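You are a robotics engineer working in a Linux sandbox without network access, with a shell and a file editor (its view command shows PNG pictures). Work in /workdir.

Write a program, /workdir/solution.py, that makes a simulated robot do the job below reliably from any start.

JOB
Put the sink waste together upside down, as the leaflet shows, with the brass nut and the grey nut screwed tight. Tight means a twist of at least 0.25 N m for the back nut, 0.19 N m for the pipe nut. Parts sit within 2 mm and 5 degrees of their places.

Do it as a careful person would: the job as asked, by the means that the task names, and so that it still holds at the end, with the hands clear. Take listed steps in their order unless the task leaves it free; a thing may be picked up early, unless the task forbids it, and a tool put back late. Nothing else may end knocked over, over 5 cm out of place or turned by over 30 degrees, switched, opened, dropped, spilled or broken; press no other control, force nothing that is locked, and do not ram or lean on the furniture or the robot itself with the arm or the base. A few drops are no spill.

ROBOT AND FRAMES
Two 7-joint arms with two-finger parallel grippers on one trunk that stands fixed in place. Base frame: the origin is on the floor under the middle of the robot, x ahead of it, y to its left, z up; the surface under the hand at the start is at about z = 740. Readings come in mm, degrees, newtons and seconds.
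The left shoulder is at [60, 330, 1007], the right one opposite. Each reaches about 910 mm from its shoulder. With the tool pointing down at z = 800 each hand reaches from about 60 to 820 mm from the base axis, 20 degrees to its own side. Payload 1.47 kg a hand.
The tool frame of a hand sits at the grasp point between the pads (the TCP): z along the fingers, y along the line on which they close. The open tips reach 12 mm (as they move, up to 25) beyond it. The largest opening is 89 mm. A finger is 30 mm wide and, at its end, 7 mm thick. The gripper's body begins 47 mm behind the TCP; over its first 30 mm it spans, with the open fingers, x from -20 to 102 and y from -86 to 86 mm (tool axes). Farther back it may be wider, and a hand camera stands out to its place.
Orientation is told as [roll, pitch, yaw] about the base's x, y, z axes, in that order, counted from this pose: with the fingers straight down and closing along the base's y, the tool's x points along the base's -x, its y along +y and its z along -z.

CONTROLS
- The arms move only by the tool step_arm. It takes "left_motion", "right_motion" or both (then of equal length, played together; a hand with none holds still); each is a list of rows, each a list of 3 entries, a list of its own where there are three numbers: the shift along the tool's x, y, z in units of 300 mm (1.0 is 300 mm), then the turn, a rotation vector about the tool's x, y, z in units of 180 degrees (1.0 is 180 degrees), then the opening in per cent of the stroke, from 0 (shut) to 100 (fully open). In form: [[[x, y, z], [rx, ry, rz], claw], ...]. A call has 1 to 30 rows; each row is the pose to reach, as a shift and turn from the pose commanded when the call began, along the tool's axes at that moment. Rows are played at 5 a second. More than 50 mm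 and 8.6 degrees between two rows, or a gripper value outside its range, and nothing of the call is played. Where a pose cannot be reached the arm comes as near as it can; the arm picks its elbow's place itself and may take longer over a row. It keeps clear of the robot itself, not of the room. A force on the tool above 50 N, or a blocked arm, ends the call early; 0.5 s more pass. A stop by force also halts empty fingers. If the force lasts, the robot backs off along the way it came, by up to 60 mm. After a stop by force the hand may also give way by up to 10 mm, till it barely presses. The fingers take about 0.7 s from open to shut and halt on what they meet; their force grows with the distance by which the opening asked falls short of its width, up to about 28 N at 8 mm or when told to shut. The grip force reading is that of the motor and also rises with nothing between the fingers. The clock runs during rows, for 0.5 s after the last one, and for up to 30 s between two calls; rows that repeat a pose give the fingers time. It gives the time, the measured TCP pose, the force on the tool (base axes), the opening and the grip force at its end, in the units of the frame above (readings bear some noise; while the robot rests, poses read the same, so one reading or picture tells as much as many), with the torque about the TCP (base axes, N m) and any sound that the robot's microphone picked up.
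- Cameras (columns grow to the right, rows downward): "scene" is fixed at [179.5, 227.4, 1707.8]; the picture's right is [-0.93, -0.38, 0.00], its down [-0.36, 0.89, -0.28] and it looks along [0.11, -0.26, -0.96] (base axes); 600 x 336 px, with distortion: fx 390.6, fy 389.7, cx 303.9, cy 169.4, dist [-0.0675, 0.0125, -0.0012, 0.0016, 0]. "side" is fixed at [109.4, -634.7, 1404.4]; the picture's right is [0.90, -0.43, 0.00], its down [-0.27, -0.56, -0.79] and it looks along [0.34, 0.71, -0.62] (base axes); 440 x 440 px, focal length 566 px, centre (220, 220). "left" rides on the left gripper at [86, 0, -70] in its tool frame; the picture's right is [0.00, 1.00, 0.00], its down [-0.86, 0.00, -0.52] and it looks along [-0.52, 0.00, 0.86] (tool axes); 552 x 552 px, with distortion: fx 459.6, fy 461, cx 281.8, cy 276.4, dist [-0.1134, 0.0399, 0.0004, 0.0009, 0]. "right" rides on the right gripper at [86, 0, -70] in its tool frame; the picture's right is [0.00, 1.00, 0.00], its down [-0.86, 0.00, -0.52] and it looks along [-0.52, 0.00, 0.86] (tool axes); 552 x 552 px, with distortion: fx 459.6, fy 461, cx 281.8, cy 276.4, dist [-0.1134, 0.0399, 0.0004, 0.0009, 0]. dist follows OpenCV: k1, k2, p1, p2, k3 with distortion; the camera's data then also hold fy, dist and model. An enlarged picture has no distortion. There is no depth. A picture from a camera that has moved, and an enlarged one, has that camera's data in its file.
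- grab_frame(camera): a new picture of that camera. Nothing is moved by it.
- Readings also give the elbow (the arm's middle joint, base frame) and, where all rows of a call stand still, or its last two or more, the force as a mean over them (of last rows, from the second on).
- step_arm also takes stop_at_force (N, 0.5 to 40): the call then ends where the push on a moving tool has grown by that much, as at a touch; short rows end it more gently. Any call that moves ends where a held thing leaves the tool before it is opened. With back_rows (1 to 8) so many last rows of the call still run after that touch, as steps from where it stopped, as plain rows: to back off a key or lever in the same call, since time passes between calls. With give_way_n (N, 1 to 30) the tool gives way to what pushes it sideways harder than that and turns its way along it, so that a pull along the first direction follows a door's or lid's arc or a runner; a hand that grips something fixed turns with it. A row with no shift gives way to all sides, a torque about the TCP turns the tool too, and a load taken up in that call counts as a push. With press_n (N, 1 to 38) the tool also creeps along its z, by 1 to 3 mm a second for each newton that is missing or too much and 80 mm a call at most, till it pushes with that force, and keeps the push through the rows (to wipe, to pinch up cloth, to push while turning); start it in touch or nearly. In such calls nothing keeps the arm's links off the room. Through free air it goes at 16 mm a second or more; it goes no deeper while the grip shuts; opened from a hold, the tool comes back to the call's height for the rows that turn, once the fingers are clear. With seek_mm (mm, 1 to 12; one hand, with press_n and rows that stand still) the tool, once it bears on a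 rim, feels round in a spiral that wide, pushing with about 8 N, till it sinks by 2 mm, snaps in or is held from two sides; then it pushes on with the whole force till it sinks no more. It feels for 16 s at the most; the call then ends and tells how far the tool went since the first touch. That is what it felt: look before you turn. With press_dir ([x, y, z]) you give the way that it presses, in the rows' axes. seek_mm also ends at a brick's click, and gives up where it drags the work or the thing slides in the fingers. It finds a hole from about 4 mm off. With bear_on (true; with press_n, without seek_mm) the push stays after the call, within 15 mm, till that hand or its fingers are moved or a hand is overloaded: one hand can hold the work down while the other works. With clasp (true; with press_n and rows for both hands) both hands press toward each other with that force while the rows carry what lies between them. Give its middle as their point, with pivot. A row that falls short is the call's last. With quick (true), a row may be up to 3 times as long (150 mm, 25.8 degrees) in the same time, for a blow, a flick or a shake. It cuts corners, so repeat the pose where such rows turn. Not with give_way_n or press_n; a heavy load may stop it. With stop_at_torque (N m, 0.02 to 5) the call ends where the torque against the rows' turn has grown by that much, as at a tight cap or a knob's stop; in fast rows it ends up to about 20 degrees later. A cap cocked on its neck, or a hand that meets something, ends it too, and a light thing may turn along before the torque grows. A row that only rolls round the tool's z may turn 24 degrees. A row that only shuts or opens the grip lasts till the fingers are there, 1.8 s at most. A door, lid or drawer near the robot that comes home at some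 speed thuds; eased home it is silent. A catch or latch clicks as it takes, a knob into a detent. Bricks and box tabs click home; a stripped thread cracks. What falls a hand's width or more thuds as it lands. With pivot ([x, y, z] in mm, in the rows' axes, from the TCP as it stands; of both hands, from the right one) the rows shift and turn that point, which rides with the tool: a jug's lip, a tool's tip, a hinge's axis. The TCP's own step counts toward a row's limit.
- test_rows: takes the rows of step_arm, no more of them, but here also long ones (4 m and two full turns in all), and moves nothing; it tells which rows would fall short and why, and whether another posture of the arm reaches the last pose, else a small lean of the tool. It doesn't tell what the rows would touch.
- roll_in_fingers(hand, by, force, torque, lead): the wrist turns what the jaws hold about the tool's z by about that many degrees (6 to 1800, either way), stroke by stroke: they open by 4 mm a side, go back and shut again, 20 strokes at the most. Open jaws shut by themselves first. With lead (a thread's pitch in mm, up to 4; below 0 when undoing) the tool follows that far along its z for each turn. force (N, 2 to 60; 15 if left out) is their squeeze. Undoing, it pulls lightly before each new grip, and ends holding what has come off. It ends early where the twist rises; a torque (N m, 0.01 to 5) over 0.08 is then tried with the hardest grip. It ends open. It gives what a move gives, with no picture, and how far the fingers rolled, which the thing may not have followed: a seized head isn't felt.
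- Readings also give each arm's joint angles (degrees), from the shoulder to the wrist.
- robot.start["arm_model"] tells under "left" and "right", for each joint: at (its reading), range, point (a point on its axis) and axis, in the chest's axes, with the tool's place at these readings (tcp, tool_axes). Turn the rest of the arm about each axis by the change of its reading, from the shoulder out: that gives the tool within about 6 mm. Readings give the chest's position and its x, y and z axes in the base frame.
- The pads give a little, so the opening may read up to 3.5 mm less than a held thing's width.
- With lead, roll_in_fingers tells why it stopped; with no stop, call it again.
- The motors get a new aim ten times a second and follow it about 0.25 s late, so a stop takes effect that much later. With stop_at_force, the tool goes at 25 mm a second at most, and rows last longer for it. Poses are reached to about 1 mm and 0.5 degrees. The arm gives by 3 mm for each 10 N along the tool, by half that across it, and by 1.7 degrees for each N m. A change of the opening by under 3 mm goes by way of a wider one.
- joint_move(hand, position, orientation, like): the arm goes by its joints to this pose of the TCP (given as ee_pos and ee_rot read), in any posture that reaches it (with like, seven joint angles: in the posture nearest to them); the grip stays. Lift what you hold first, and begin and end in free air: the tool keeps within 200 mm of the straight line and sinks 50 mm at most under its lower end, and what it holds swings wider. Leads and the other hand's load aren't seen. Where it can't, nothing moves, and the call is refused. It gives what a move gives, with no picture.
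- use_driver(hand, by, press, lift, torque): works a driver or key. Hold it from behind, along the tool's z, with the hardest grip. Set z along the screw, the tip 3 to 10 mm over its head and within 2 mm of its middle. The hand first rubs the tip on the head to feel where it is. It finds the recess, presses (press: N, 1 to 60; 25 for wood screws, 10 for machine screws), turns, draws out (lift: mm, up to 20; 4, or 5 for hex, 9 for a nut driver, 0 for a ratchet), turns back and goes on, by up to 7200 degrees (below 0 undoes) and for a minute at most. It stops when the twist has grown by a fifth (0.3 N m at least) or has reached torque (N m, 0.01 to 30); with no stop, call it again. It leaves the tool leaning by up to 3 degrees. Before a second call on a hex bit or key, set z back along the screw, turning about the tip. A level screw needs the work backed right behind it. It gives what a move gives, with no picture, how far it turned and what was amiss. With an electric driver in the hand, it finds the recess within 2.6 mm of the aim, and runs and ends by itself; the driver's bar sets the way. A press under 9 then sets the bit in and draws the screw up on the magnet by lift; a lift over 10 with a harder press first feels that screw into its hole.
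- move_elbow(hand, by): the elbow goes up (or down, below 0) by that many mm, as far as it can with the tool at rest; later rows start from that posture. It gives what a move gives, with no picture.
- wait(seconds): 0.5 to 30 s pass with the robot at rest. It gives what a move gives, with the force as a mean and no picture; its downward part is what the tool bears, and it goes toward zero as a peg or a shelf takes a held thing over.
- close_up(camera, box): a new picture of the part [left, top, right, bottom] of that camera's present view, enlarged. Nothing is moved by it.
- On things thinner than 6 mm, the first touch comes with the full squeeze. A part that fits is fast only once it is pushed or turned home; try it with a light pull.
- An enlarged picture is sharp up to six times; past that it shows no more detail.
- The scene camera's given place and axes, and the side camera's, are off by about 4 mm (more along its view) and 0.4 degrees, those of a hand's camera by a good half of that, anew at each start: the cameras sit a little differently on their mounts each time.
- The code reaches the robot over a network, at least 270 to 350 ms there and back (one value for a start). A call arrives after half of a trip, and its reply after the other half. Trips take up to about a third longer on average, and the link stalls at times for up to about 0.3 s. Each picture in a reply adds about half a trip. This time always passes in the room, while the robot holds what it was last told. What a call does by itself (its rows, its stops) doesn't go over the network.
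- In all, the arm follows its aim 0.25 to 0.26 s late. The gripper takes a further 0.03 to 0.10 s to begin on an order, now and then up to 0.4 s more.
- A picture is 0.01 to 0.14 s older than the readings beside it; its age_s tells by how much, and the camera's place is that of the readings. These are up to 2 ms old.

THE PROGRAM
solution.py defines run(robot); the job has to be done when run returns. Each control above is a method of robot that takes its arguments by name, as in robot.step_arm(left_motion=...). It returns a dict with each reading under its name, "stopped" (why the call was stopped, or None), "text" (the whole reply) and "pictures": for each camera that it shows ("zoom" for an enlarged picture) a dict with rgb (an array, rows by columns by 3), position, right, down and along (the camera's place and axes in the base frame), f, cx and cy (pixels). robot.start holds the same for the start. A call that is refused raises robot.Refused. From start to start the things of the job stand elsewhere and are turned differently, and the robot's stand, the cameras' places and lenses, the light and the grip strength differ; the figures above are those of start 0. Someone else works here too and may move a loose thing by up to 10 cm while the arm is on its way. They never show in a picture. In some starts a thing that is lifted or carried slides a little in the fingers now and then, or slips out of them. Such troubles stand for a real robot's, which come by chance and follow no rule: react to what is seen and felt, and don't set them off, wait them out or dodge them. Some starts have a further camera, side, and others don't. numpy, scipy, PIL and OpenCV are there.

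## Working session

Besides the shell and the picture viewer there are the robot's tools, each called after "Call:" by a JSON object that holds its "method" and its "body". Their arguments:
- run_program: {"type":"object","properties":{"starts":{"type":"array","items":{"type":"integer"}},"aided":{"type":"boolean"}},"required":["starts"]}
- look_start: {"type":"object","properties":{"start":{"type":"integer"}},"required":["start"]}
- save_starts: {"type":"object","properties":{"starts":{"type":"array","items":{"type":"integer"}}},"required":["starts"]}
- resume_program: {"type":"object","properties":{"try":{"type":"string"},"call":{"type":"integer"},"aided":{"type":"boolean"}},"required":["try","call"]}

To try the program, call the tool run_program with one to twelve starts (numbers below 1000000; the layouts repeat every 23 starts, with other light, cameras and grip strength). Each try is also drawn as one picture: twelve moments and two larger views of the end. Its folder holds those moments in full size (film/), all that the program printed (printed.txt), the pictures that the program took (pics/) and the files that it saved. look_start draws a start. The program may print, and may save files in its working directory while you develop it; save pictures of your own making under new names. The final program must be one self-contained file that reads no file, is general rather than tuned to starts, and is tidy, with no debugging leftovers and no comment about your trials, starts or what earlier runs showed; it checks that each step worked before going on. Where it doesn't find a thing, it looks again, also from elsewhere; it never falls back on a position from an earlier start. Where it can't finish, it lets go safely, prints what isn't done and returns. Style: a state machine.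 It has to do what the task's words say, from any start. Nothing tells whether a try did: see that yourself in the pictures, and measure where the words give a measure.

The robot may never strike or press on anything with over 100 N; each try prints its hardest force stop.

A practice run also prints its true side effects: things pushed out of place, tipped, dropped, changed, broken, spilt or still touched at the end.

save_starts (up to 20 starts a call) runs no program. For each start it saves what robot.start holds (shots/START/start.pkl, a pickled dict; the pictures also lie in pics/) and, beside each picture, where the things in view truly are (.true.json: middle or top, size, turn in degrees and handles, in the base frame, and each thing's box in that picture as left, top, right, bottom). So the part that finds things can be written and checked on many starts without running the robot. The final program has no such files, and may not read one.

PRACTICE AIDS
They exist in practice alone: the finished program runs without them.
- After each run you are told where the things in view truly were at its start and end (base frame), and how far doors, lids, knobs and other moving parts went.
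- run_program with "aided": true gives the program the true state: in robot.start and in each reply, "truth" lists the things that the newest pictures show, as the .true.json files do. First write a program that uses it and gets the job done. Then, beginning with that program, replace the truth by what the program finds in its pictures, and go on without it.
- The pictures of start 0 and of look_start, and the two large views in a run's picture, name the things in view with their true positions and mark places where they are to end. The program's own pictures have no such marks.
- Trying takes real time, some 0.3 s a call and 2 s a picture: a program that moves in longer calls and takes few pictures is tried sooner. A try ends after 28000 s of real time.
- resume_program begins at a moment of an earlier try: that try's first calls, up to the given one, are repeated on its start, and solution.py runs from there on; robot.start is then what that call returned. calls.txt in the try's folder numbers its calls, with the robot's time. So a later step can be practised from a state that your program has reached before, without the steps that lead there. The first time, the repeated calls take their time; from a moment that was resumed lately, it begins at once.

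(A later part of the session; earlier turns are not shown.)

```bash
cd /workdir && for s in 122 124 130; do echo == $s; grep -v "^ *$" runs/035_start$s/printed.txt | grep -n -B12 -A6 -m1 "refused\|does not get" | cut -c1-230; done; ls runs/035_start122 | head; tail -5 runs/035_start122/calls.txt
```

```text
== 122
210-      r step_2 t448.4 [431.8, 40.9, 783.6] [0.0, -0.2, -4.7] F [0.5, 0.2, -0.4] T [-0.05, 0.07, 0.0] g 61.5 27.8 q [37, 25, 8, 115, -5, 38, -126]   
211-      r step_6 t450.4 [431.9, 41.0, 783.6] [0.0, -0.1, -4.6] F [-1.97, -4.25, 29.18] T [0.01, 0.03, 0.01] g 61.5 27.9 q [36, 26, 8, 115, -6, 39, -126]   
212-      r step_4 t452.1 [432.0, 41.1, 783.5] [-0.1, -0.1, -4.6] F [-1.35, -3.6, 36.24] T [0.11, 0.05, 0.04] g 61.5 28.3 q [36, 26, 8, 115, -6, 39, -126]   
213-      r step_6 t453.2 [431.3, 41.3, 783.6] [0.0, -0.1, -5.1] F [-0.6, -1.9, -0.7] T [0.09, 0.0, 0.02] g 61.5 27.6 q [36, 25, 8, 115, -6, 39, -125] STOP2 TORQUE  torque=0.31
214-      r step_2 t454.4 [432.3, 40.6, 783.5] [0.0, -0.1, -5.1] F [-0.5, -1.5, -0.1] T [0.12, 0.02, 0.02] g 61.5 28.4 q [36, 25, 8, 115, -6, 39, -125]   
215-      r step_4 t456.2 [432.5, 40.7, 786.5] [0.0, -0.1, -5.1] F [0.2, -0.2, -0.4] T [0.0, -0.01, 0.01] g 77.9 0.1 q [36, 25, 8, 115, -6, 39, -125]   
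216-STATE check back nut t456.2 cpu104
217-      r step_9 t459.2 [419.6, 40.3, 867.9] [-0.1, -0.1, 0.0] F [-0.32, 0.15, 0.12] T [-0.01, -0.02, 0.01] g 89.0 0.0 q [34, 15, 11, 114, -4, 50, -131]   
218-STATE check_nut back nut t459.2 cpu104
219-    SEE v59 back nut 0.67 [432.3  40.8 768.5] tilt 0.0 err [-0.7 -0.2  1.5] tilt 0
220-EXP FLIP collar seal
221-      r step_4 t465.9 [419.4, 40.3, 919.0] [-0.1, -0.1, 0.0] F [-0.3, 0.16, 0.08] T [-0.02, 0.0, -0.02] g 89.0 0.1 q [34, 11, 12, 110, -3, 57, -131]   
222:Setback: joint_move was refused: it found no way there; nothing moved
223-STATE recover collar seal t465.9 cpu109
224-STATE find_stack collar seal t465.9 cpu109
225-      r step_13 t469.9 [426.6, 2.1, 973.4] [-0.1, 30.7, -89.8] F [0.3, 0.2, 0.2] T [-0.01, -0.02, -0.02] g 89.0 0.1 q [25, -5, 7, 129, 38, 45, -81]   
226-    SEE v61 back nut 0.77 [432.8  40.9 768.6] tilt 0.0 err [-0.2 -0.1  1.6] tilt 0
227-STATE check collar seal t469.9 cpu109
228-      r step_13 t474.9 [420.9, 41.1, 886.7] [-0.1, 0.1, 0.2] F [-0.5, 0.0, 0.0] T [0.01, 0.01, -0.03] g 89.0 0.0 q [32, 14, 14, 112, -4, 53, -131]   
== 124
161-    SEE v49 fibre washer 0.82 [388.4   2.  813. ] tilt 2.2 err [0.4 0.  0. ] tilt 2
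162-    SEE v49 sink waste 0.75 [380.9 -10.1 771.2] tilt 0.0 err [-0.1 -0.1  0.2] tilt 0
163-STATE insert fibre washer t302.3 cpu76
164-      r step_5 t305.1 [383.5, -7.6, 812.8] [-2.3, -10.5, -121.6] F [0.2, -0.6, 0.2] T [-0.01, -0.04, -0.01] g 67.8 27.6 q [49, 17, -4, 119, 1, 53, -14]   
165-      r step_16 t309.1 [384.9, -6.3, 777.8] [-2.6, -11.0, -121.5] F [0.7, -0.8, -0.2] T [0.02, 0.02, 0.0] g 67.8 27.3 q [48, 22, -3, 119, 2, 49, -14]   _force=7.00
166-      r step_3 t310.8 [384.7, -6.5, 777.6] [-2.7, -11.1, -121.5] F [-0.25, 0.02, 0.15] T [-0.02, 0.01, -0.02] g 84.3 0.0 q [48, 22, -3, 119, 2, 49, -14]   
167-STATE check fibre washer t310.8 cpu76
168-      r step_9 t313.8 [387.8, 3.7, 850.8] [-0.1, -0.1, -120.1] F [-0.18, -0.03, 0.34] T [0.02, 0.04, 0.01] g 88.9 0.0 q [48, 8, -3, 126, 0, 44, -15]   
169-    SEE v50 fibre washer 0.81 [381.6  -8.9 758.5] tilt 0.4 err [-0.4  0.1  0.5] tilt 0
170-EXP FLIP back nut
171-      r step_4 t319.3 [388.3, 2.3, 909.4] [-0.1, -0.1, -120.1] F [-0.3, -0.13, 0.81] T [0.05, 0.01, 0.02] g 88.9 0.0 q [48, 3, -3, 122, 0, 53, -14]   
172-      r joint0 t322.2 [299.9, -520.1, 1079.5] [-0.2, 0.0, -180.0] F [0.1, 0.1, -0.4] T [0.02, -0.02, -0.01] g 88.9 0.0 q [-37, -33, 0, 128, 0, 84, -38]   
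173:Setback: joint_move was refused: it found no way there; nothing moved
174-STATE recover back nut t322.2 cpu80
175-STATE find_stack back nut t322.2 cpu80
176-      l step_2 t324.9 [299.9, 520.1, 1079.9] [0.1, 0.2, 179.9] F [0.0, -0.17, 0.11] T [-0.04, 0.0, 0.01] g 88.8 0.1 q [-37, -33, -1, 128, 0, 84, -38]   
177-      r joint0 t327.4 [404.1, -43.0, 972.9] [-0.1, 30.8, -60.1] F [-0.3, -0.2, 0.1] T [0.0, 0.04, 0.03] g 88.9 0.0 q [22, -3, 2, 123, 33, 66, -109]   
178-    SEE v52 sink waste 0.72 [382.6  -9.1 771.5] tilt 0.0 err [ 0.6 -0.1  0.5] tilt 0
179-STATE check back nut t327.4 cpu81
== 130
214-      r step_7 t453.9 [344.5, 96.6, 924.9] [0.3, -42.5, 173.2] F [-0.02, -0.16, 0.49] T [-0.03, 0.0, -0.01] g 56.4 0.1 q [64, 36, -32, 82, 44, 102, 34]   
215-      r joint0 t456.9 [309.3, 130.5, 965.4] [0.3, 30.9, 120.2] F [0.4, 0.7, 0.5] T [-0.02, 0.0, -0.03] g 56.4 0.1 q [71, 27, 0, 81, -22, 92, 135]   
216-      r step_4 t459.0 [309.5, 130.5, 965.5] [0.3, 30.8, 120.2] F [-0.05, -0.17, 0.1] T [0.04, -0.03, -0.03] g 88.6 0.1 q [71, 27, 0, 81, -22, 92, 135]   
217-    SEE v57 collar seal 0.70 [344.1 100.4 748. ] tilt 7.2 err [ 1.1  0.4 -7. ] tilt 180
218-    SEE v58 collar seal 0.34 [339.5  96.1 764.8] tilt 61.7 err [-3.5 -3.9  9.8] tilt 180
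219-    SEE v59 collar seal 0.77 [343.2 100.4 756.1] tilt 179.3 err [0.2 0.4 1.1] tilt 180
220-STATE approach collar seal t459.0 cpu99
221-      r step_9 t470.9 [324.9, 118.6, 913.5] [-1.8, 52.5, 125.5] F [-0.3, -0.6, 0.1] T [0.03, 0.0, 0.0] g 88.6 0.0 q [78, 38, -2, 80, -37, 97, 137]  ['right hand out of reach, approached as far as the arm can: row 4 (row 4: the
222-      r step_4 t473.9 [321.0, 124.7, 881.2] [-2.2, 52.8, 125.3] F [0.1, -0.6, 0.0] T [0.01, 0.01, -0.02] g 56.8 0.0 q [47, 51, 47, 77, -64, 114, 152]  ['right hand out of reach, approached as far as the arm can: row 2 (row 2: 
223-      r step_6 t474.9 [321.0, 124.6, 881.3] [-2.2, 52.8, 125.3] F [-0.7, 0.3, 0.4] T [-0.01, 0.0, 0.02] g 56.8 0.0 q [47, 51, 47, 77, -64, 114, 152]  ['right hand out of reach, approached as far as the arm can: row 1 (row 1: t
224-      r step_6 t475.9 [321.0, 124.6, 881.3] [-2.2, 52.8, 125.3] F [0.2, -0.4, 1.0] T [0.0, 0.01, 0.0] g 56.8 0.1 q [47, 51, 47, 77, -64, 114, 152]  ['right hand out of reach, approached as far as the arm can: row 1 (row 1: the
225-      r step_6 t476.9 [321.0, 124.6, 881.3] [-2.2, 52.8, 125.3] F [-0.6, -0.4, 1.0] T [0.02, -0.02, 0.03] g 56.8 0.1 q [47, 51, 47, 77, -64, 114, 152]  ['right hand out of reach, approached as far as the arm can: row 1 (row 1:
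226:Setback: the right arm does not get to its place
227-STATE recover collar seal t476.9 cpu103
228-STATE find_stack collar seal t476.9 cpu103
229-      r step_4 t478.9 [322.4, 124.0, 922.9] [-2.2, 52.8, 125.3] F [0.14, -0.17, 0.44] T [-0.02, 0.0, 0.02] g 56.8 0.0 q [47, 48, 48, 76, -62, 116, 149]   
230-      r joint0 t481.1 [350.1, 5.2, 973.3] [-0.1, 30.8, 150.0] F [0.2, 0.5, 0.3] T [0.02, 0.05, -0.02] g 56.8 0.2 q [54, -4, 8, 124, -33, 65, 108]   
231-      r step_4 t483.1 [350.1, 5.6, 973.3] [-0.1, 30.8, 150.0] F [0.02, 0.25, 0.01] T [0.01, 0.04, 0.0] g 88.6 0.0 q [54, -4, 8, 124, -33, 65, 108]   
232-    SEE v61 back nut 0.79 [381.7  -7.7 769.6] tilt 0.0 err [0.7 0.3 2.6] tilt 0
calls.txt
film
film.png
pics
printed.txt
solution.py
v001.pkl
v002.fit
v002.pkl
v003.fit
242 593.2 s close_up
243 596.6 s step_arm
244 596.9 s close_up
245 602.6 s step_arm
246 605.9 s joint_move
```

```bash
cd /workdir && for s in 125 128 126; do echo == $s; grep -v "^ *$" runs/035_start$s/printed.txt | grep -n -B12 -A3 "refused\|does not get" | head -60| cut -c1-230; done; echo; grep -v "^ *$" runs/035_start128/printed.txt | grep -B8 "did not close" | cut -c1-230
```

```text
== 125
383-      l step_30 t740.5 [365.3, -96.4, 821.4] [-53.0, 51.7, 161.3] F [0.0, 0.4, -1.5] T [-0.02, -0.01, 0.01] g 53.4 28.0 q [81, 47, -6, 90, -51, 88, 109]   
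384-      l step_6 t742.0 [361.0, -102.1, 814.9] [-46.6, 63.6, 171.3] F [0.0, -0.2, 0.0] T [-0.02, 0.0, 0.01] g 53.4 27.5 q [84, 51, -8, 86, -51, 91, 121]  ['left hand out of reach, approached as far as the arm can: row 3 (row 3: 
385-      l step_2 t743.5 [357.4, -100.9, 805.1] [-46.6, 63.6, 171.3] F [0.4, 0.3, 0.3] T [0.03, -0.01, 0.03] g 53.4 28.3 q [84, 52, -8, 86, -51, 91, 122]   _force=10.00
386-      l step_5 t745.6 [355.6, -110.4, 802.5] [-5.7, 77.0, -143.1] F [0.05, -0.04, -0.17] T [-0.01, 0.0, 0.01] g 53.4 28.0 q [83, 59, -5, 77, -53, 99, 141]   
387-      l step_3 t747.1 [356.7, -111.9, 794.0] [-7.0, 77.7, -144.3] F [0.1, -0.8, -0.4] T [-0.02, -0.01, 0.0] g 53.4 27.8 q [82, 61, -3, 75, -54, 100, 141]   
388-      l step_7 t749.4 [354.7, -110.3, 781.4] [-7.1, 77.7, -144.4] F [-0.4, 0.1, -0.8] T [-0.01, -0.03, 0.03] g 53.4 27.4 q [82, 62, -3, 75, -54, 100, 142]   _force=5.00
389-      l step_3 t751.2 [354.7, -110.4, 781.5] [-7.0, 77.7, -144.3] F [0.51, -0.04, 0.05] T [-0.01, 0.01, 0.02] g 68.2 0.0 q [82, 62, -3, 75, -54, 100, 142]   
390-STATE find_part pipe nut t751.2 cpu160
391-      l step_14 t752.7 [354.9, -110.8, 806.1] [-6.9, 77.6, -144.2] F [-0.9, 0.2, 1.1] T [-0.02, 0.04, -0.02] g 68.2 0.0 q [82, 59, -3, 77, -54, 100, 141]  ['left hand out of reach, approached as far as the arm can: row 2 (row 
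392-      l step_11 t753.8 [354.9, -110.7, 805.8] [-7.0, 77.7, -144.3] F [-0.1, -0.4, -0.8] T [-0.02, -0.01, 0.03] g 88.4 0.2 q [82, 59, -3, 77, -54, 100, 141]  ['left hand out of reach, approached as far as the arm can: row 1 (ro
393-      l step_11 t754.8 [354.9, -110.7, 805.9] [-7.0, 77.7, -144.3] F [-0.2, 0.0, 0.1] T [0.01, 0.02, -0.01] g 88.4 0.0 q [82, 59, -3, 77, -54, 100, 141]  ['left hand out of reach, approached as far as the arm can: row 1 (row 1
394-      l step_11 t755.9 [354.9, -110.7, 805.9] [-7.0, 77.7, -144.3] F [0.5, -0.9, 0.6] T [0.01, 0.0, 0.03] g 88.4 0.1 q [82, 59, -3, 77, -54, 100, 141]  ['left hand out of reach, approached as far as the arm can: row 1 (row 1: 
395:Setback: the left arm does not get to its place
396-STATE recover pipe nut t755.9 cpu161
397-STATE find_stack pipe nut t755.9 cpu161
398-      l step_14 t757.2 [354.9, -110.7, 805.9] [-7.0, 77.7, -144.3] F [0.0, -0.1, -0.3] T [-0.01, -0.04, 0.06] g 88.4 0.1 q [82, 59, -3, 77, -54, 100, 141]  ['left hand out of reach, approached as far as the arm can: row 1 (row
399-      l step_12 t758.2 [355.3, -109.9, 807.2] [-5.8, 77.0, -143.2] F [-0.2, -0.7, 0.6] T [-0.01, 0.03, 0.03] g 88.4 0.1 q [82, 58, -3, 78, -54, 100, 141]  ['left hand out of reach, approached as far as the arm can: row 1 (row 
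400-      l step_12 t759.3 [355.2, -110.0, 807.2] [-5.8, 77.0, -143.1] F [0.4, -0.6, 0.2] T [-0.03, 0.04, -0.03] g 88.4 0.1 q [82, 58, -3, 78, -54, 100, 141]  ['left hand out of reach, approached as far as the arm can: row 1 (row 
401-      l step_12 t760.4 [355.2, -110.0, 807.2] [-5.8, 77.0, -143.1] F [-0.2, 0.5, 0.3] T [0.02, -0.02, -0.01] g 88.4 0.0 q [82, 58, -3, 78, -54, 100, 141]  ['left hand out of reach, approached as far as the arm can: row 1 (row 
402:Setback: the left arm does not get to its place
403-STATE recover pipe nut t760.4 cpu161
404-STATE find_stack pipe nut t760.4 cpu161
405-      l step_8 t761.6 [355.2, -110.0, 807.2] [-5.8, 77.0, -143.1] F [-0.3, -0.2, -0.7] T [-0.02, 0.0, 0.0] g 88.4 0.0 q [82, 58, -3, 78, -54, 100, 141]  ['left hand out of reach, approached as far as the arm can: row 1 (row 1:
== 128
373-    SEE v88 tail pipe 0.77 [369.4  -3.3 864.9] tilt 0.2 err [-0.6 -0.3  0.9] tilt 0
374-    SEE v88 collar seal 0.79 [384.4  -7.4 795. ] tilt 0.0 err [-0.6 -0.4  1. ] tilt 0
375-STATE insert tail pipe t716.5 cpu133
376-      r step_4 t719.0 [383.2, -7.7, 893.4] [0.3, -0.3, 165.3] F [-0.4, 0.7, -0.5] T [0.0, -0.02, 0.04] g 31.9 22.9 q [46, 3, -1, 126, 0, 51, 59]   
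377-      r step_7 t721.2 [384.3, -6.0, 883.6] [0.5, -0.3, 164.8] F [-2.0, -1.8, 5.1] T [-0.15, 0.06, -0.02] g 31.9 22.4 q [46, 4, -1, 126, 0, 49, 60]   _force=12.00
378-      r step_3 t723.3 [384.3, -6.0, 883.6] [0.4, -0.3, 164.8] F [-0.1, -0.25, 0.18] T [0.0, -0.02, 0.02] g 48.0 0.1 q [46, 4, -1, 126, 0, 49, 60]   
379-STATE check tail pipe t723.3 cpu134
380-      r step_9 t726.3 [411.2, -23.8, 967.8] [-0.1, -0.1, 150.0] F [0.26, -0.24, 0.11] T [0.04, 0.01, -0.02] g 88.9 0.0 q [44, 0, -3, 117, 0, 63, 71]   
381-      r step_3 t727.8 [414.6, -23.5, 969.2] [-0.1, -0.1, 150.0] F [0.21, -0.21, -0.04] T [-0.04, 0.01, -0.03] g 88.9 0.1 q [43, 0, -3, 116, 0, 63, 70]   
382-    SEE v89 tail pipe 0.83 [384.7  -6.9 844.3] tilt 0.4 err [-0.3 -0.9  1.3] tilt 0
383-EXP FLIP pipe nut
384-      r joint0 t734.7 [299.0, -520.3, 1080.2] [-0.3, 0.0, 179.9] F [0.6, 0.4, -0.3] T [-0.02, 0.0, 0.02] g 88.9 0.1 q [-37, -33, 0, 128, 0, 85, -38]   
385:Setback: joint_move was refused: it found no way there; nothing moved
386-STATE recover pipe nut t734.7 cpu137
387-STATE find_stack pipe nut t734.7 cpu137
388-      l step_2 t736.5 [300.0, 519.9, 1080.1] [0.0, 0.0, 180.0] F [0.18, 0.09, 0.14] T [-0.01, 0.0, 0.0] g 88.9 0.0 q [-36, -33, -1, 128, 0, 84, -37]   
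389-      r joint0 t739.0 [377.9, -39.6, 973.3] [0.1, 31.0, -89.8] F [0.5, 0.5, 0.6] T [0.02, 0.0, 0.02] g 88.9 0.0 q [31, -18, 0, 141, 37, 45, -82]   
390-    SEE v91 back nut 0.78 [385.   -6.8 770.7] tilt 0.0 err [0.  0.2 3.7] tilt 0
391-    SEE v91 back nut 0.66 [384.9  -6.6 767. ] tilt 0.0 err [-0.1  0.4  0. ] tilt 0
392-STATE check pipe nut t739.0 cpu138
393-      r step_5 t742.7 [384.5, 27.2, 931.4] [0.1, -0.1, -90.0] F [-0.3, -0.2, 0.1] T [-0.04, 0.04, 0.0] g 88.9 0.1 q [32, 4, 15, 117, -1, 57, -41]   
394-    SEE v92 pipe nut 0.26 [385.7  -7.9 799.6] tilt 6.6 err [88.7 59.1 38.6] tilt 0
395-STATE approach pipe nut t742.7 cpu139
396-      r step_3 t748.0 [383.6, 27.5, 955.6] [0.0, -0.1, -90.0] F [-0.41, 0.04, 0.25] T [0.01, 0.01, -0.02] g 88.9 0.1 q [32, 3, 15, 115, -1, 61, -41]   
397-      r joint0 t751.1 [300.9, -519.5, 1079.9] [0.1, 0.2, -180.0] F [-0.1, -0.7, 0.2] T [0.01, 0.0, 0.01] g 88.9 0.1 q [-37, -33, 0, 128, 0, 84, -37]   
398:Setback: joint_move was refused: it found no way there; nothing moved
399-STATE recover pipe nut t751.1 cpu142
400-STATE find_stack pipe nut t751.1 cpu142
401-      l joint0 t754.2 [391.5, 13.8, 972.7] [0.0, 31.1, 60.0] F [0.4, 0.0, -0.6] T [-0.02, 0.03, 0.03] g 88.9 0.0 q [30, -2, 0, 123, 34, 64, -106]   
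402-    SEE v94 back nut 0.77 [384.1  -7.2 768.9] tilt 0.0 err [-0.9 -0.2  1.9] tilt 0
403-STATE check pipe nut t754.2 cpu142
404-      l joint0 t758.8 [400.8, -35.8, 956.1] [-0.2, 0.0, 119.9] F [-0.8, -0.4, -0.2] T [-0.05, 0.02, 0.04] g 88.9 0.0 q [39, 6, 7, 111, -1, 62, -12]   
405-      l step_3 t760.2 [399.9, -35.6, 931.7] [-0.2, 0.0, 119.9] F [-0.2, 0.3, -0.3] T [0.03, 0.01, -0.03] g 88.9 0.2 q [39, 7, 7, 113, -1, 58, -12]   
406-    SEE v95 pipe nut 0.29 [381.4  -4.4 811.2] tilt 8.5 err [84.4 62.6 50.2] tilt 0
407-STATE approach pipe nut t760.2 cpu143
408-      l step_4 t765.6 [399.2, -36.5, 963.9] [-0.2, 0.0, 119.9] F [-0.36, 0.07, 0.29] T [0.01, -0.01, 0.01] g 88.9 0.0 q [39, 5, 7, 110, -1, 63, -12]   
409:Setback: joint_move was refused: it found no way there; nothing moved
410-STATE recover pipe nut t765.6 cpu146
411-STATE find_stack pipe nut t765.6 cpu146
412-      l joint0 t769.6 [330.4, -6.9, 973.5] [0.1, 31.0, -150.2] F [0.1, -0.1, 0.6] T [-0.05, 0.0, 0.0] g 88.9 0.1 q [61, -5, 4, 126, -33, 67, 110]   
413-    SEE v97 back nut 0.78 [384.3  -6.8 770. ] tilt 0.0 err [-0.7  0.2  3. ] tilt 0
414-STATE check pipe nut t769.6 cpu147
415-      l step_10 t774.1 [383.9, 26.7, 930.8] [-0.1, -0.1, -89.8] F [-0.2, -1.0, -0.3] T [-0.02, 0.03, -0.01] g 88.9 0.0 q [49, -2, -6, 126, 0, 56, 133]   
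416-    SEE v98 pipe nut 0.22 [385.   -6.8 801. ] tilt 6.6 err [88.  60.2 40. ] tilt 0
417-STATE approach pipe nut t774.1 cpu147
418-      l step_4 t779.2 [384.8, 27.0, 964.8] [-0.1, -0.1, -89.9] F [-0.27, -0.06, 0.16] T [0.04, 0.0, -0.02] g 88.9 0.1 q [48, -4, -5, 122, 0, 62, 133]   
419:Setback: joint_move was refused: it found no way there; nothing moved
420-STATE recover pipe nut t779.2 cpu150
421-STATE find_stack pipe nut t779.2 cpu150
422-      l step_10 t782.5 [374.1, 14.9, 974.1] [-0.2, 31.1, -150.3] F [-1.4, 0.5, -0.1] T [-0.01, -0.03, 0.01] g 88.9 0.0 q [54, -5, 4, 126, -34, 63, 105]   
423-    SEE v100 back nut 0.81 [384.5  -6.6 769.3] tilt 0.0 err [-0.5  0.4  2.3] tilt 0
424-STATE check pipe nut t782.5 cpu151
425-      l step_5 t786.1 [413.3, 9.2, 930.6] [0.0, 0.0, -150.1] F [0.5, 0.2, 0.3] T [0.03, 0.04, -0.01] g 88.9 0.1 q [47, 3, -5, 118, 0, 57, 71]   
426-    SEE v101 pipe nut 0.30 [383.3  -6.6 798.7] tilt 7.1 err [86.3 60.4 37.7] tilt 0
427-STATE approach pipe nut t786.1 cpu151
428-      l step_4 t791.5 [412.0, 10.4, 976.8] [0.0, 0.0, -150.1] F [-0.03, 0.19, 0.5] T [-0.01, 0.05, 0.02] g 88.9 0.1 q [47, 0, -4, 114, 0, 64, 72]   
429-      l joint0 t793.9 [292.9, -77.9, 982.1] [-0.2, 65.1, -112.2] F [0.7, 0.5, 0.7] T [-0.03, 0.01, 0.02] g 88.9 0.2 q [79, 42, -1, 67, -36, 124, 141]   
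430-      l step_6 t797.0 [290.7, -77.4, 916.6] [-0.1, 65.1, -112.1] F [0.3, 0.9, 0.1] T [0.0, -0.02, -0.02] g 69.1 0.0 q [52, 55, 44, 68, -56, 133, 160]   
431-      l step_5 t799.6 [291.5, -77.2, 891.5] [-0.1, 65.1, -112.1] F [-0.2, -0.2, 0.8] T [0.0, 0.01, -0.02] g 69.1 0.1 q [43, 71, 70, 67, -75, 145, 168]  ['left hand out of reach, approached as far as the arm can: row 2 (row 2: 
432-      l step_6 t800.7 [291.5, -77.3, 891.7] [-0.1, 65.1, -112.1] F [-0.8, 0.4, 0.1] T [-0.02, 0.0, -0.01] g 69.1 0.0 q [43, 71, 70, 67, -75, 145, 168]  ['left hand out of reach, approached as far as the arm can: row 1 (row 1: 
== 126
424-      l step_6 t911.6 [429.5, 39.0, 783.6] [0.0, 0.2, -139.1] F [-1.82, 2.5, 30.25] T [-0.53, -0.57, -0.05] g 60.5 27.8 q [27, 17, 11, 128, -6, 34, 83]   
425-      l step_4 t913.3 [429.7, 39.0, 783.6] [0.0, 0.3, -139.1] F [-2.2, 1.79, 36.84] T [-0.65, -0.49, 0.08] g 60.5 27.6 q [27, 18, 11, 128, -6, 34, 83]   
426-      l step_6 t914.6 [430.1, 39.6, 783.8] [0.0, 0.1, -141.4] F [-1.5, 0.8, 1.7] T [-0.1, 0.04, 0.01] g 60.5 27.3 q [26, 17, 11, 128, -6, 34, 81] STOP3 TORQUE  torque=0.31
427-      l step_2 t915.9 [428.6, 38.6, 783.7] [0.0, 0.1, -141.3] F [0.5, 0.8, -0.3] T [-0.12, -0.01, -0.02] g 60.5 28.0 q [26, 17, 11, 128, -6, 34, 81]   
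428-      l step_4 t917.8 [428.7, 38.3, 787.0] [0.0, 0.1, -141.4] F [-0.5, -0.4, 0.2] T [0.02, -0.01, 0.0] g 77.5 0.1 q [26, 17, 11, 128, -6, 34, 81]   
429-STATE check back nut t917.8 cpu344
430-      l step_9 t920.8 [439.3, 44.9, 869.7] [-0.1, -0.1, -150.0] F [0.03, 0.1, 0.44] T [0.0, -0.01, -0.02] g 88.3 0.0 q [23, 8, 13, 124, -2, 47, 68]   
431-STATE check_nut back nut t920.8 cpu344
432-    SEE v147 back nut 0.73 [429.9  38.8 768.6] tilt 0.0 err [-0.1 -0.2  1.6] tilt 0
433-EXP FLIP collar seal
434-      l step_4 t924.9 [439.8, 44.4, 909.7] [-0.1, -0.1, -150.0] F [-0.29, 0.21, -0.05] T [-0.03, 0.0, -0.02] g 88.3 0.0 q [23, 4, 13, 121, -1, 54, 68]   
435-      l joint0 t928.0 [299.7, 520.1, 1079.6] [-0.1, 0.2, -179.9] F [0.5, 0.3, 0.0] T [0.0, 0.0, -0.03] g 88.3 0.2 q [-37, -33, 0, 128, 0, 84, -37]   
436:Setback: joint_move was refused: it found no way there; nothing moved
437-STATE recover collar seal t928.0 cpu346
438-STATE find_stack collar seal t928.0 cpu346
439-      r joint0 t931.1 [425.8, -3.4, 972.7] [-0.2, 31.0, -90.1] F [-0.4, 0.0, 0.0] T [0.04, 0.01, -0.05] g 88.7 0.0 q [32, -6, 1, 130, 37, 45, -81]   
440-    SEE v149 back nut 0.80 [428.9  38.9 769.3] tilt 0.0 err [-1.1 -0.1  2.3] tilt 0
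441-STATE check collar seal t931.1 cpu347
442-      r step_13 t936.4 [416.4, 38.6, 887.0] [0.0, 0.2, 0.0] F [-0.1, 0.1, 0.4] T [0.0, 0.05, 0.01] g 88.7 0.1 q [38, 13, 8, 114, -2, 52, -132]   
443-    SEE v150 collar seal 0.00 None None 
444-STATE approach collar seal t936.4 cpu348
445-      r step_4 t940.4 [416.5, 39.5, 918.8] [0.1, 0.2, -0.1] F [-0.31, 0.11, 0.13] T [-0.01, 0.01, 0.02] g 88.7 0.1 q [38, 11, 8, 111, -1, 57, -132]   
446:Setback: joint_move was refused: it found no way there; nothing moved
447-STATE recover collar seal t940.4 cpu349
448-STATE find_stack collar seal t940.4 cpu349
449-      r step_7 t943.3 [457.6, 27.7, 974.0] [0.1, 31.1, -29.9] F [0.2, -0.1, -0.5] T [0.0, 0.0, -0.01] g 88.7 0.0 q [25, 23, 5, 86, 24, 86, -124]   
450-    SEE v152 back nut 0.79 [429.1  38.9 769.3] tilt 0.0 err [-0.9 -0.1  2.3] tilt 0
451-STATE check collar seal t943.3 cpu350
452-      r step_7 t947.4 [423.2, 49.6, 887.0] [0.2, 0.0, -60.2] F [0.1, -0.1, 0.3] T [0.03, -0.05, -0.01] g 88.7 0.0 q [44, 15, 2, 111, 0, 53, -73]   
453-    SEE v153 collar seal 0.00 None None 
454-STATE approach collar seal t947.4 cpu350
455-      r step_4 t951.1 [423.1, 49.6, 919.1] [0.2, 0.0, -60.1] F [-0.27, -0.63, 0.14] T [0.03, -0.02, 0.02] g 88.7 0.0 q [43, 13, 2, 109, 0, 57, -73]   
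456:Setback: joint_move was refused: it found no way there; nothing moved
457-STATE recover collar seal t951.1 cpu351
458-STATE find_stack collar seal t951.1 cpu351
459-      r step_7 t954.0 [459.5, 3.4, 972.6] [0.1, 31.1, -90.1] F [0.1, 1.3, 0.7] T [0.0, 0.02, -0.01] g 88.7 0.2 q [32, 0, -1, 123, 37, 46, -82]   
460-    SEE v155 back nut 0.84 [429.   38.9 769.2] tilt 0.0 err [-1.  -0.1  2.2] tilt 0
461-STATE check collar seal t954.0 cpu352
462-      r step_7 t958.1 [435.6, 49.8, 885.7] [0.1, 0.1, -120.0] F [0.6, 0.8, -0.2] T [-0.03, 0.01, 0.0] g 88.7 0.0 q [48, 16, -3, 109, 1, 53, -15]   
463-    SEE v156 collar seal 0.00 None None 
464-STATE approach collar seal t958.1 cpu353
465-      r step_4 t962.0 [435.7, 49.9, 918.5] [0.1, 0.1, -120.0] F [-0.04, 0.02, 0.14] T [0.02, 0.0, 0.04] g 88.7 0.0 q [48, 14, -3, 106, 1, 58, -15]   
466:Setback: joint_move was refused: it found no way there; nothing moved
467-STATE recover collar seal t962.0 cpu354
468-STATE find_stack collar seal t962.0 cpu354
469-      r joint0 t965.8 [492.2, 31.1, 973.7] [-0.2, 31.0, -30.1] F [-0.5, 0.0, 0.2] T [0.0, -0.02, 0.02] g 88.7 0.1 q [26, 31, 3, 75, 24, 90, -124]   
470-    SEE v158 back nut 0.82 [429.   39.2 769.2] tilt 0.0 err [-1.   0.2  2.2] tilt 0
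471-STATE check collar seal t965.8 cpu355
472-      r step_5 t969.5 [416.7, 45.2, 887.6] [-0.1, 0.1, -30.0] F [-0.5, -0.9, 1.0] T [-0.01, -0.01, 0.01] g 88.7 0.1 q [44, 14, 2, 112, 0, 53, -103]   
473-    SEE v159 collar seal 0.00 None None 
474-STATE approach collar seal t969.5 cpu355
475-      r step_4 t973.3 [418.6, 45.2, 919.5] [-0.1, 0.1, -30.0] F [-0.12, -0.35, 0.06] T [-0.01, 0.02, -0.04] g 88.7 0.0 q [44, 12, 2, 110, 0, 58, -103]   
476:Setback: joint_move was refused: it found no way there; nothing moved
477-STATE recover collar seal t973.3 cpu357
478-STATE find_stack collar seal t973.3 cpu357
479-      r joint0 t976.0 [516.4, 63.2, 973.7] [-0.1, 31.1, -30.2] F [0.6, -0.4, 0.4] T [-0.01, -0.01, 0.0] g 88.7 0.0 q [29, 40, 0, 60, 26, 95, -121]   
480-    SEE v161 back nut 0.79 [429.3  39.  769.4] tilt 0.0 err [-0.7  0.   2.4] tilt 0
481-STATE check collar seal t976.0 cpu358
482-      r joint0 t982.2 [441.7, 38.8, 909.3] [0.2, -0.1, -180.0] F [-0.3, 0.3, 0.4] T [0.02, -0.03, -0.01] g 88.7 0.1 q [45, 14, -1, 108, 0, 57, 43]   
483-      r step_3 t983.6 [440.8, 38.1, 888.2] [0.2, -0.1, -179.9] F [-0.6, 0.0, 0.0] T [0.03, 0.03, 0.0] g 88.7 0.0 q [45, 16, -1, 109, 0, 54, 43]   

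      r joint0 t561.2 [300.9, 1.5, 921.2] [1.6, 64.5, 120.8] F [-0.2, -1.0, 0.3] T [0.03, -0.02, 0.02] g 88.6 0.0 q [78, 27, -1, 102, -38, 103, 146]   
      r step_5 t563.4 [300.4, 1.6, 870.7] [1.7, 64.5, 120.9] F [-0.1, 0.8, 0.3] T [0.01, -0.02, -0.02] g 56.8 0.2 q [76, 32, 0, 103, -38, 99, 150]   
      r step_4 t566.9 [302.0, 1.1, 808.6] [1.7, 64.5, 120.9] F [0.0, 0.2, -0.5] T [0.0, 0.0, 0.0] g 56.8 0.0 q [76, 39, 0, 102, -38, 93, 154]   _force=10.00
    SEE v72 collar seal 0.79 [307.4 -10.  755.5] tilt 179.0 err [-0.6 -0.   0.5] tilt 180
STATE grasp collar seal t566.9 cpu114
      r step_4 t569.3 [299.5, 2.1, 794.3] [-0.4, 66.0, 119.2] F [-0.8, 0.1, 0.1] T [-0.01, 0.01, 0.0] g 56.8 0.0 q [76, 42, 0, 101, -38, 93, 156]   
      r step_6 t571.3 [300.8, 1.2, 778.0] [-0.4, 66.0, 119.2] F [-0.8, 1.2, -0.1] T [0.0, -0.05, -0.01] g 56.8 0.1 q [76, 44, 0, 100, -38, 92, 157]   _force=6.00
      r step_3 t573.2 [301.0, 2.4, 779.7] [-0.1, 65.9, 119.4] F [-0.3, 0.37, 3.06] T [-0.03, -0.15, 0.0] g 31.5 22.8 q [76, 44, 0, 100, -38, 92, 156]   
Setback: the fingers did not close on the collar seal
--
      r joint0 t591.8 [301.7, 1.8, 920.4] [0.0, 65.9, 116.8] F [1.3, 0.0, -0.8] T [-0.01, -0.03, 0.0] g 88.6 0.0 q [76, 29, 0, 99, -37, 106, 148]   
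      r step_5 t594.0 [300.3, 2.4, 868.2] [0.3, 66.0, 117.0] F [1.5, -0.6, -0.5] T [-0.01, 0.01, 0.0] g 56.6 0.1 q [76, 34, 0, 100, -37, 101, 151]   
      r step_4 t597.5 [301.7, 1.7, 806.2] [0.2, 66.0, 117.0] F [-0.1, -0.9, 0.0] T [-0.01, 0.02, 0.01] g 56.6 0.0 q [76, 42, 0, 99, -36, 96, 155]   _force=10.00
    SEE v76 collar seal 0.80 [307.6  -9.8 755.8] tilt 179.1 err [-0.4  0.2  0.8] tilt 180
STATE grasp collar seal t597.5 cpu116
      r step_4 t599.9 [301.5, 2.4, 792.3] [0.2, 65.9, 117.0] F [-0.3, 0.2, -0.1] T [0.03, -0.01, -0.01] g 56.6 0.1 q [76, 43, 0, 98, -36, 95, 156]   
      r step_6 t602.0 [301.8, 2.3, 778.7] [0.2, 65.9, 116.4] F [-0.4, 0.2, 0.1] T [0.0, 0.01, 0.0] g 56.6 0.0 q [76, 45, 0, 97, -36, 94, 156]   _force=6.00
      r step_3 t603.8 [301.6, 3.4, 779.9] [-0.1, 65.9, 116.3] F [-0.26, 0.97, 1.92] T [0.04, -0.01, 0.04] g 32.1 22.5 q [76, 45, 0, 97, -36, 94, 156]   
Setback: the fingers did not close on the collar seal
```

```bash
cd /workdir && grep -h "out of reach" runs/03[3-5]*/printed.txt | sed 's/.*approached as far as the arm can: //' | sed 's/[0-9.]\+/N/g' | cut -c1-260 | sort | uniq -c | sort -rn | head -20; echo; for f in runs/03[3-5]*/printed.txt; do grep -H "out of reach" $f | awk '{print}' | sed 's/ F \[.* q / q /' | cut -c1-330 | uniq -w 100 | head -4; done
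```

```text
     31 row N (row N: the arm would meet the other arm; short by N mm and N degrees)'] 
      5 row N (row N: the arm would meet the other arm; short by N mm and N degrees)'] _force=N
      3 row N (row N: joint N, N at its end (N is at the shoulder); short by N mm and N degrees)'] 
      2 row N (row N: the arm would meet the robot's body; short by N mm and N degrees)"] 
      1 row N (row N: the arm is stretched; short by N mm and N degrees)'] 

runs/033_start107/printed.txt:      l step_12 t479.6 [240.4, -225.2, 923.7] [-0.1, 0.0, 89.3] q [56, 24, 18, 92, -8, 64, -13]  ['left hand out of reach, approached as far as the arm can: row 8 (row 8: the arm would meet the other arm; short by 6.0 mm and 1.0 degrees)'] 
runs/033_start97/printed.txt:      l step_11 t794.3 [272.3, -184.2, 934.3] [-6.9, -12.6, 28.6] q [54, 15, 20, 105, -22, 57, -66]  ['left hand out of reach, approached as far as the arm can: row 7 (row 7: the arm would meet the other arm; short by 15.0 mm and 2.0 degrees)'] 
runs/033_start97/printed.txt:      l step_19 t811.5 [261.7, -197.3, 906.0] [-7.3, -13.6, 30.9] q [57, 19, 18, 104, -25, 56, -60]  ['left hand out of reach, approached as far as the arm can: row 5 (row 5: the arm would meet the other arm; short by 3.0 mm and 0.0 degrees)'] 
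runs/033_start99/printed.txt:      l step_23 t510.1 [389.6, 93.5, 931.2] [62.2, -22.9, -57.3] q [-21, -81, 91, 153, 35, 29, 175]  ["left hand out of reach, approached as far as the arm can: row 13 (row 13: the arm would meet the robot's body; short by 8.0 mm and 7.0 degrees)"] 
runs/033_start99/printed.txt:      l step_12 t513.1 [391.2, 88.9, 919.5] [67.0, -34.9, -52.5] q [-20, -115, 97, 147, 62, 52, 175]  ['left hand out of reach, approached as far as the arm can: row 3 (row 3: joint 2, 7 at its end (1 is at the shoulder); short by 10.0 mm and 9.0 degrees)'] 
runs/033_start99/printed.txt:      l step_11 t514.1 [392.1, 88.4, 919.6] [66.4, -34.9, -52.1] q [-20, -115, 97, 147, 62, 52, 175]  ['left hand out of reach, approached as far as the arm can: row 1 (row 1: joint 2, 7 at its end (1 is at the shoulder); short by 8.0 mm and 7.0 degrees)'] 
runs/033_start99/printed.txt:      l step_11 t515.1 [393.0, 88.1, 920.3] [66.6, -35.4, -52.2] q [-20, -115, 97, 147, 63, 51, 175]  ['left hand out of reach, approached as far as the arm can: row 1 (row 1: joint 2, 7 at its end (1 is at the shoulder); short by 8.0 mm and 7.0 degrees)'] 
runs/034_start115/printed.txt:      l step_7 t769.5 [250.9, -178.8, 916.4] [0.0, -0.3, 30.0] q [63, 16, 6, 104, -2, 59, -78]  ['left hand out of reach, approached as far as the arm can: row 6 (row 6: the arm would meet the other arm; short by 4.0 mm and 0.0 degrees)'] 
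runs/035_start125/printed.txt:      l step_6 t742.0 [361.0, -102.1, 814.9] [-46.6, 63.6, 171.3] q [84, 51, -8, 86, -51, 91, 121]  ['left hand out of reach, approached as far as the arm can: row 3 (row 3: the arm would meet the other arm; short by 4.0 mm and 7.0 degrees)'] 
runs/035_start125/printed.txt:      l step_14 t752.7 [354.9, -110.8, 806.1] [-6.9, 77.6, -144.2] q [82, 59, -3, 77, -54, 100, 141]  ['left hand out of reach, approached as far as the arm can: row 2 (row 2: the arm would meet the other arm; short by 19.0 mm and 0.0 degrees)'] 
runs/035_start125/printed.txt:      l step_11 t753.8 [354.9, -110.7, 805.8] [-7.0, 77.7, -144.3] q [82, 59, -3, 77, -54, 100, 141]  ['left hand out of reach, approached as far as the arm can: row 1 (row 1: the arm would meet the other arm; short by 18.0 mm and 6.0 degrees)'] 
runs/035_start125/printed.txt:      l step_11 t754.8 [354.9, -110.7, 805.9] [-7.0, 77.7, -144.3] q [82, 59, -3, 77, -54, 100, 141]  ['left hand out of reach, approached as far as the arm can: row 1 (row 1: the arm would meet the other arm; short by 18.0 mm and 6.0 degrees)'] 
runs/035_start128/printed.txt:      l step_5 t799.6 [291.5, -77.2, 891.5] [-0.1, 65.1, -112.1] q [43, 71, 70, 67, -75, 145, 168]  ['left hand out of reach, approached as far as the arm can: row 2 (row 2: the arm would meet the other arm; short by 26.0 mm and 0.0 degrees)'] _force=10.00
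runs/035_start128/printed.txt:      l step_6 t800.7 [291.5, -77.3, 891.7] [-0.1, 65.1, -112.1] q [43, 71, 70, 67, -75, 145, 168]  ['left hand out of reach, approached as far as the arm can: row 1 (row 1: the arm would meet the other arm; short by 18.0 mm and 0.0 degrees)'] 
runs/035_start128/printed.txt:      l step_6 t801.7 [291.5, -77.3, 891.7] [-0.1, 65.1, -112.1] q [43, 71, 70, 67, -75, 145, 168]  ['left hand out of reach, approached as far as the arm can: row 1 (row 1: the arm would meet the other arm; short by 20.0 mm and 0.0 degrees)'] 
runs/035_start128/printed.txt:      l step_6 t802.7 [291.5, -77.3, 891.7] [-0.1, 65.1, -112.1] q [43, 71, 70, 67, -75, 145, 168]  ['left hand out of reach, approached as far as the arm can: row 1 (row 1: the arm would meet the other arm; short by 19.0 mm and 0.0 degrees)'] 
runs/035_start130/printed.txt:      r step_9 t470.9 [324.9, 118.6, 913.5] [-1.8, 52.5, 125.5] q [78, 38, -2, 80, -37, 97, 137]  ['right hand out of reach, approached as far as the arm can: row 4 (row 4: the arm would meet the other arm; short by 14.0 mm and 6.0 degrees)'] 
runs/035_start130/printed.txt:      r step_4 t473.9 [321.0, 124.7, 881.2] [-2.2, 52.8, 125.3] q [47, 51, 47, 77, -64, 114, 152]  ['right hand out of reach, approached as far as the arm can: row 2 (row 2: the arm would meet the other arm; short by 11.0 mm and 0.0 degrees)'] _force=10.00
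runs/035_start130/printed.txt:      r step_6 t474.9 [321.0, 124.6, 881.3] [-2.2, 52.8, 125.3] q [47, 51, 47, 77, -64, 114, 152]  ['right hand out of reach, approached as far as the arm can: row 1 (row 1: the arm would meet the other arm; short by 18.0 mm and 3.0 degrees)'] 
runs/035_start130/printed.txt:      r step_6 t475.9 [321.0, 124.6, 881.3] [-2.2, 52.8, 125.3] q [47, 51, 47, 77, -64, 114, 152]  ['right hand out of reach, approached as far as the arm can: row 1 (row 1: the arm would meet the other arm; short by 19.0 mm and 3.0 degrees)'] 
```

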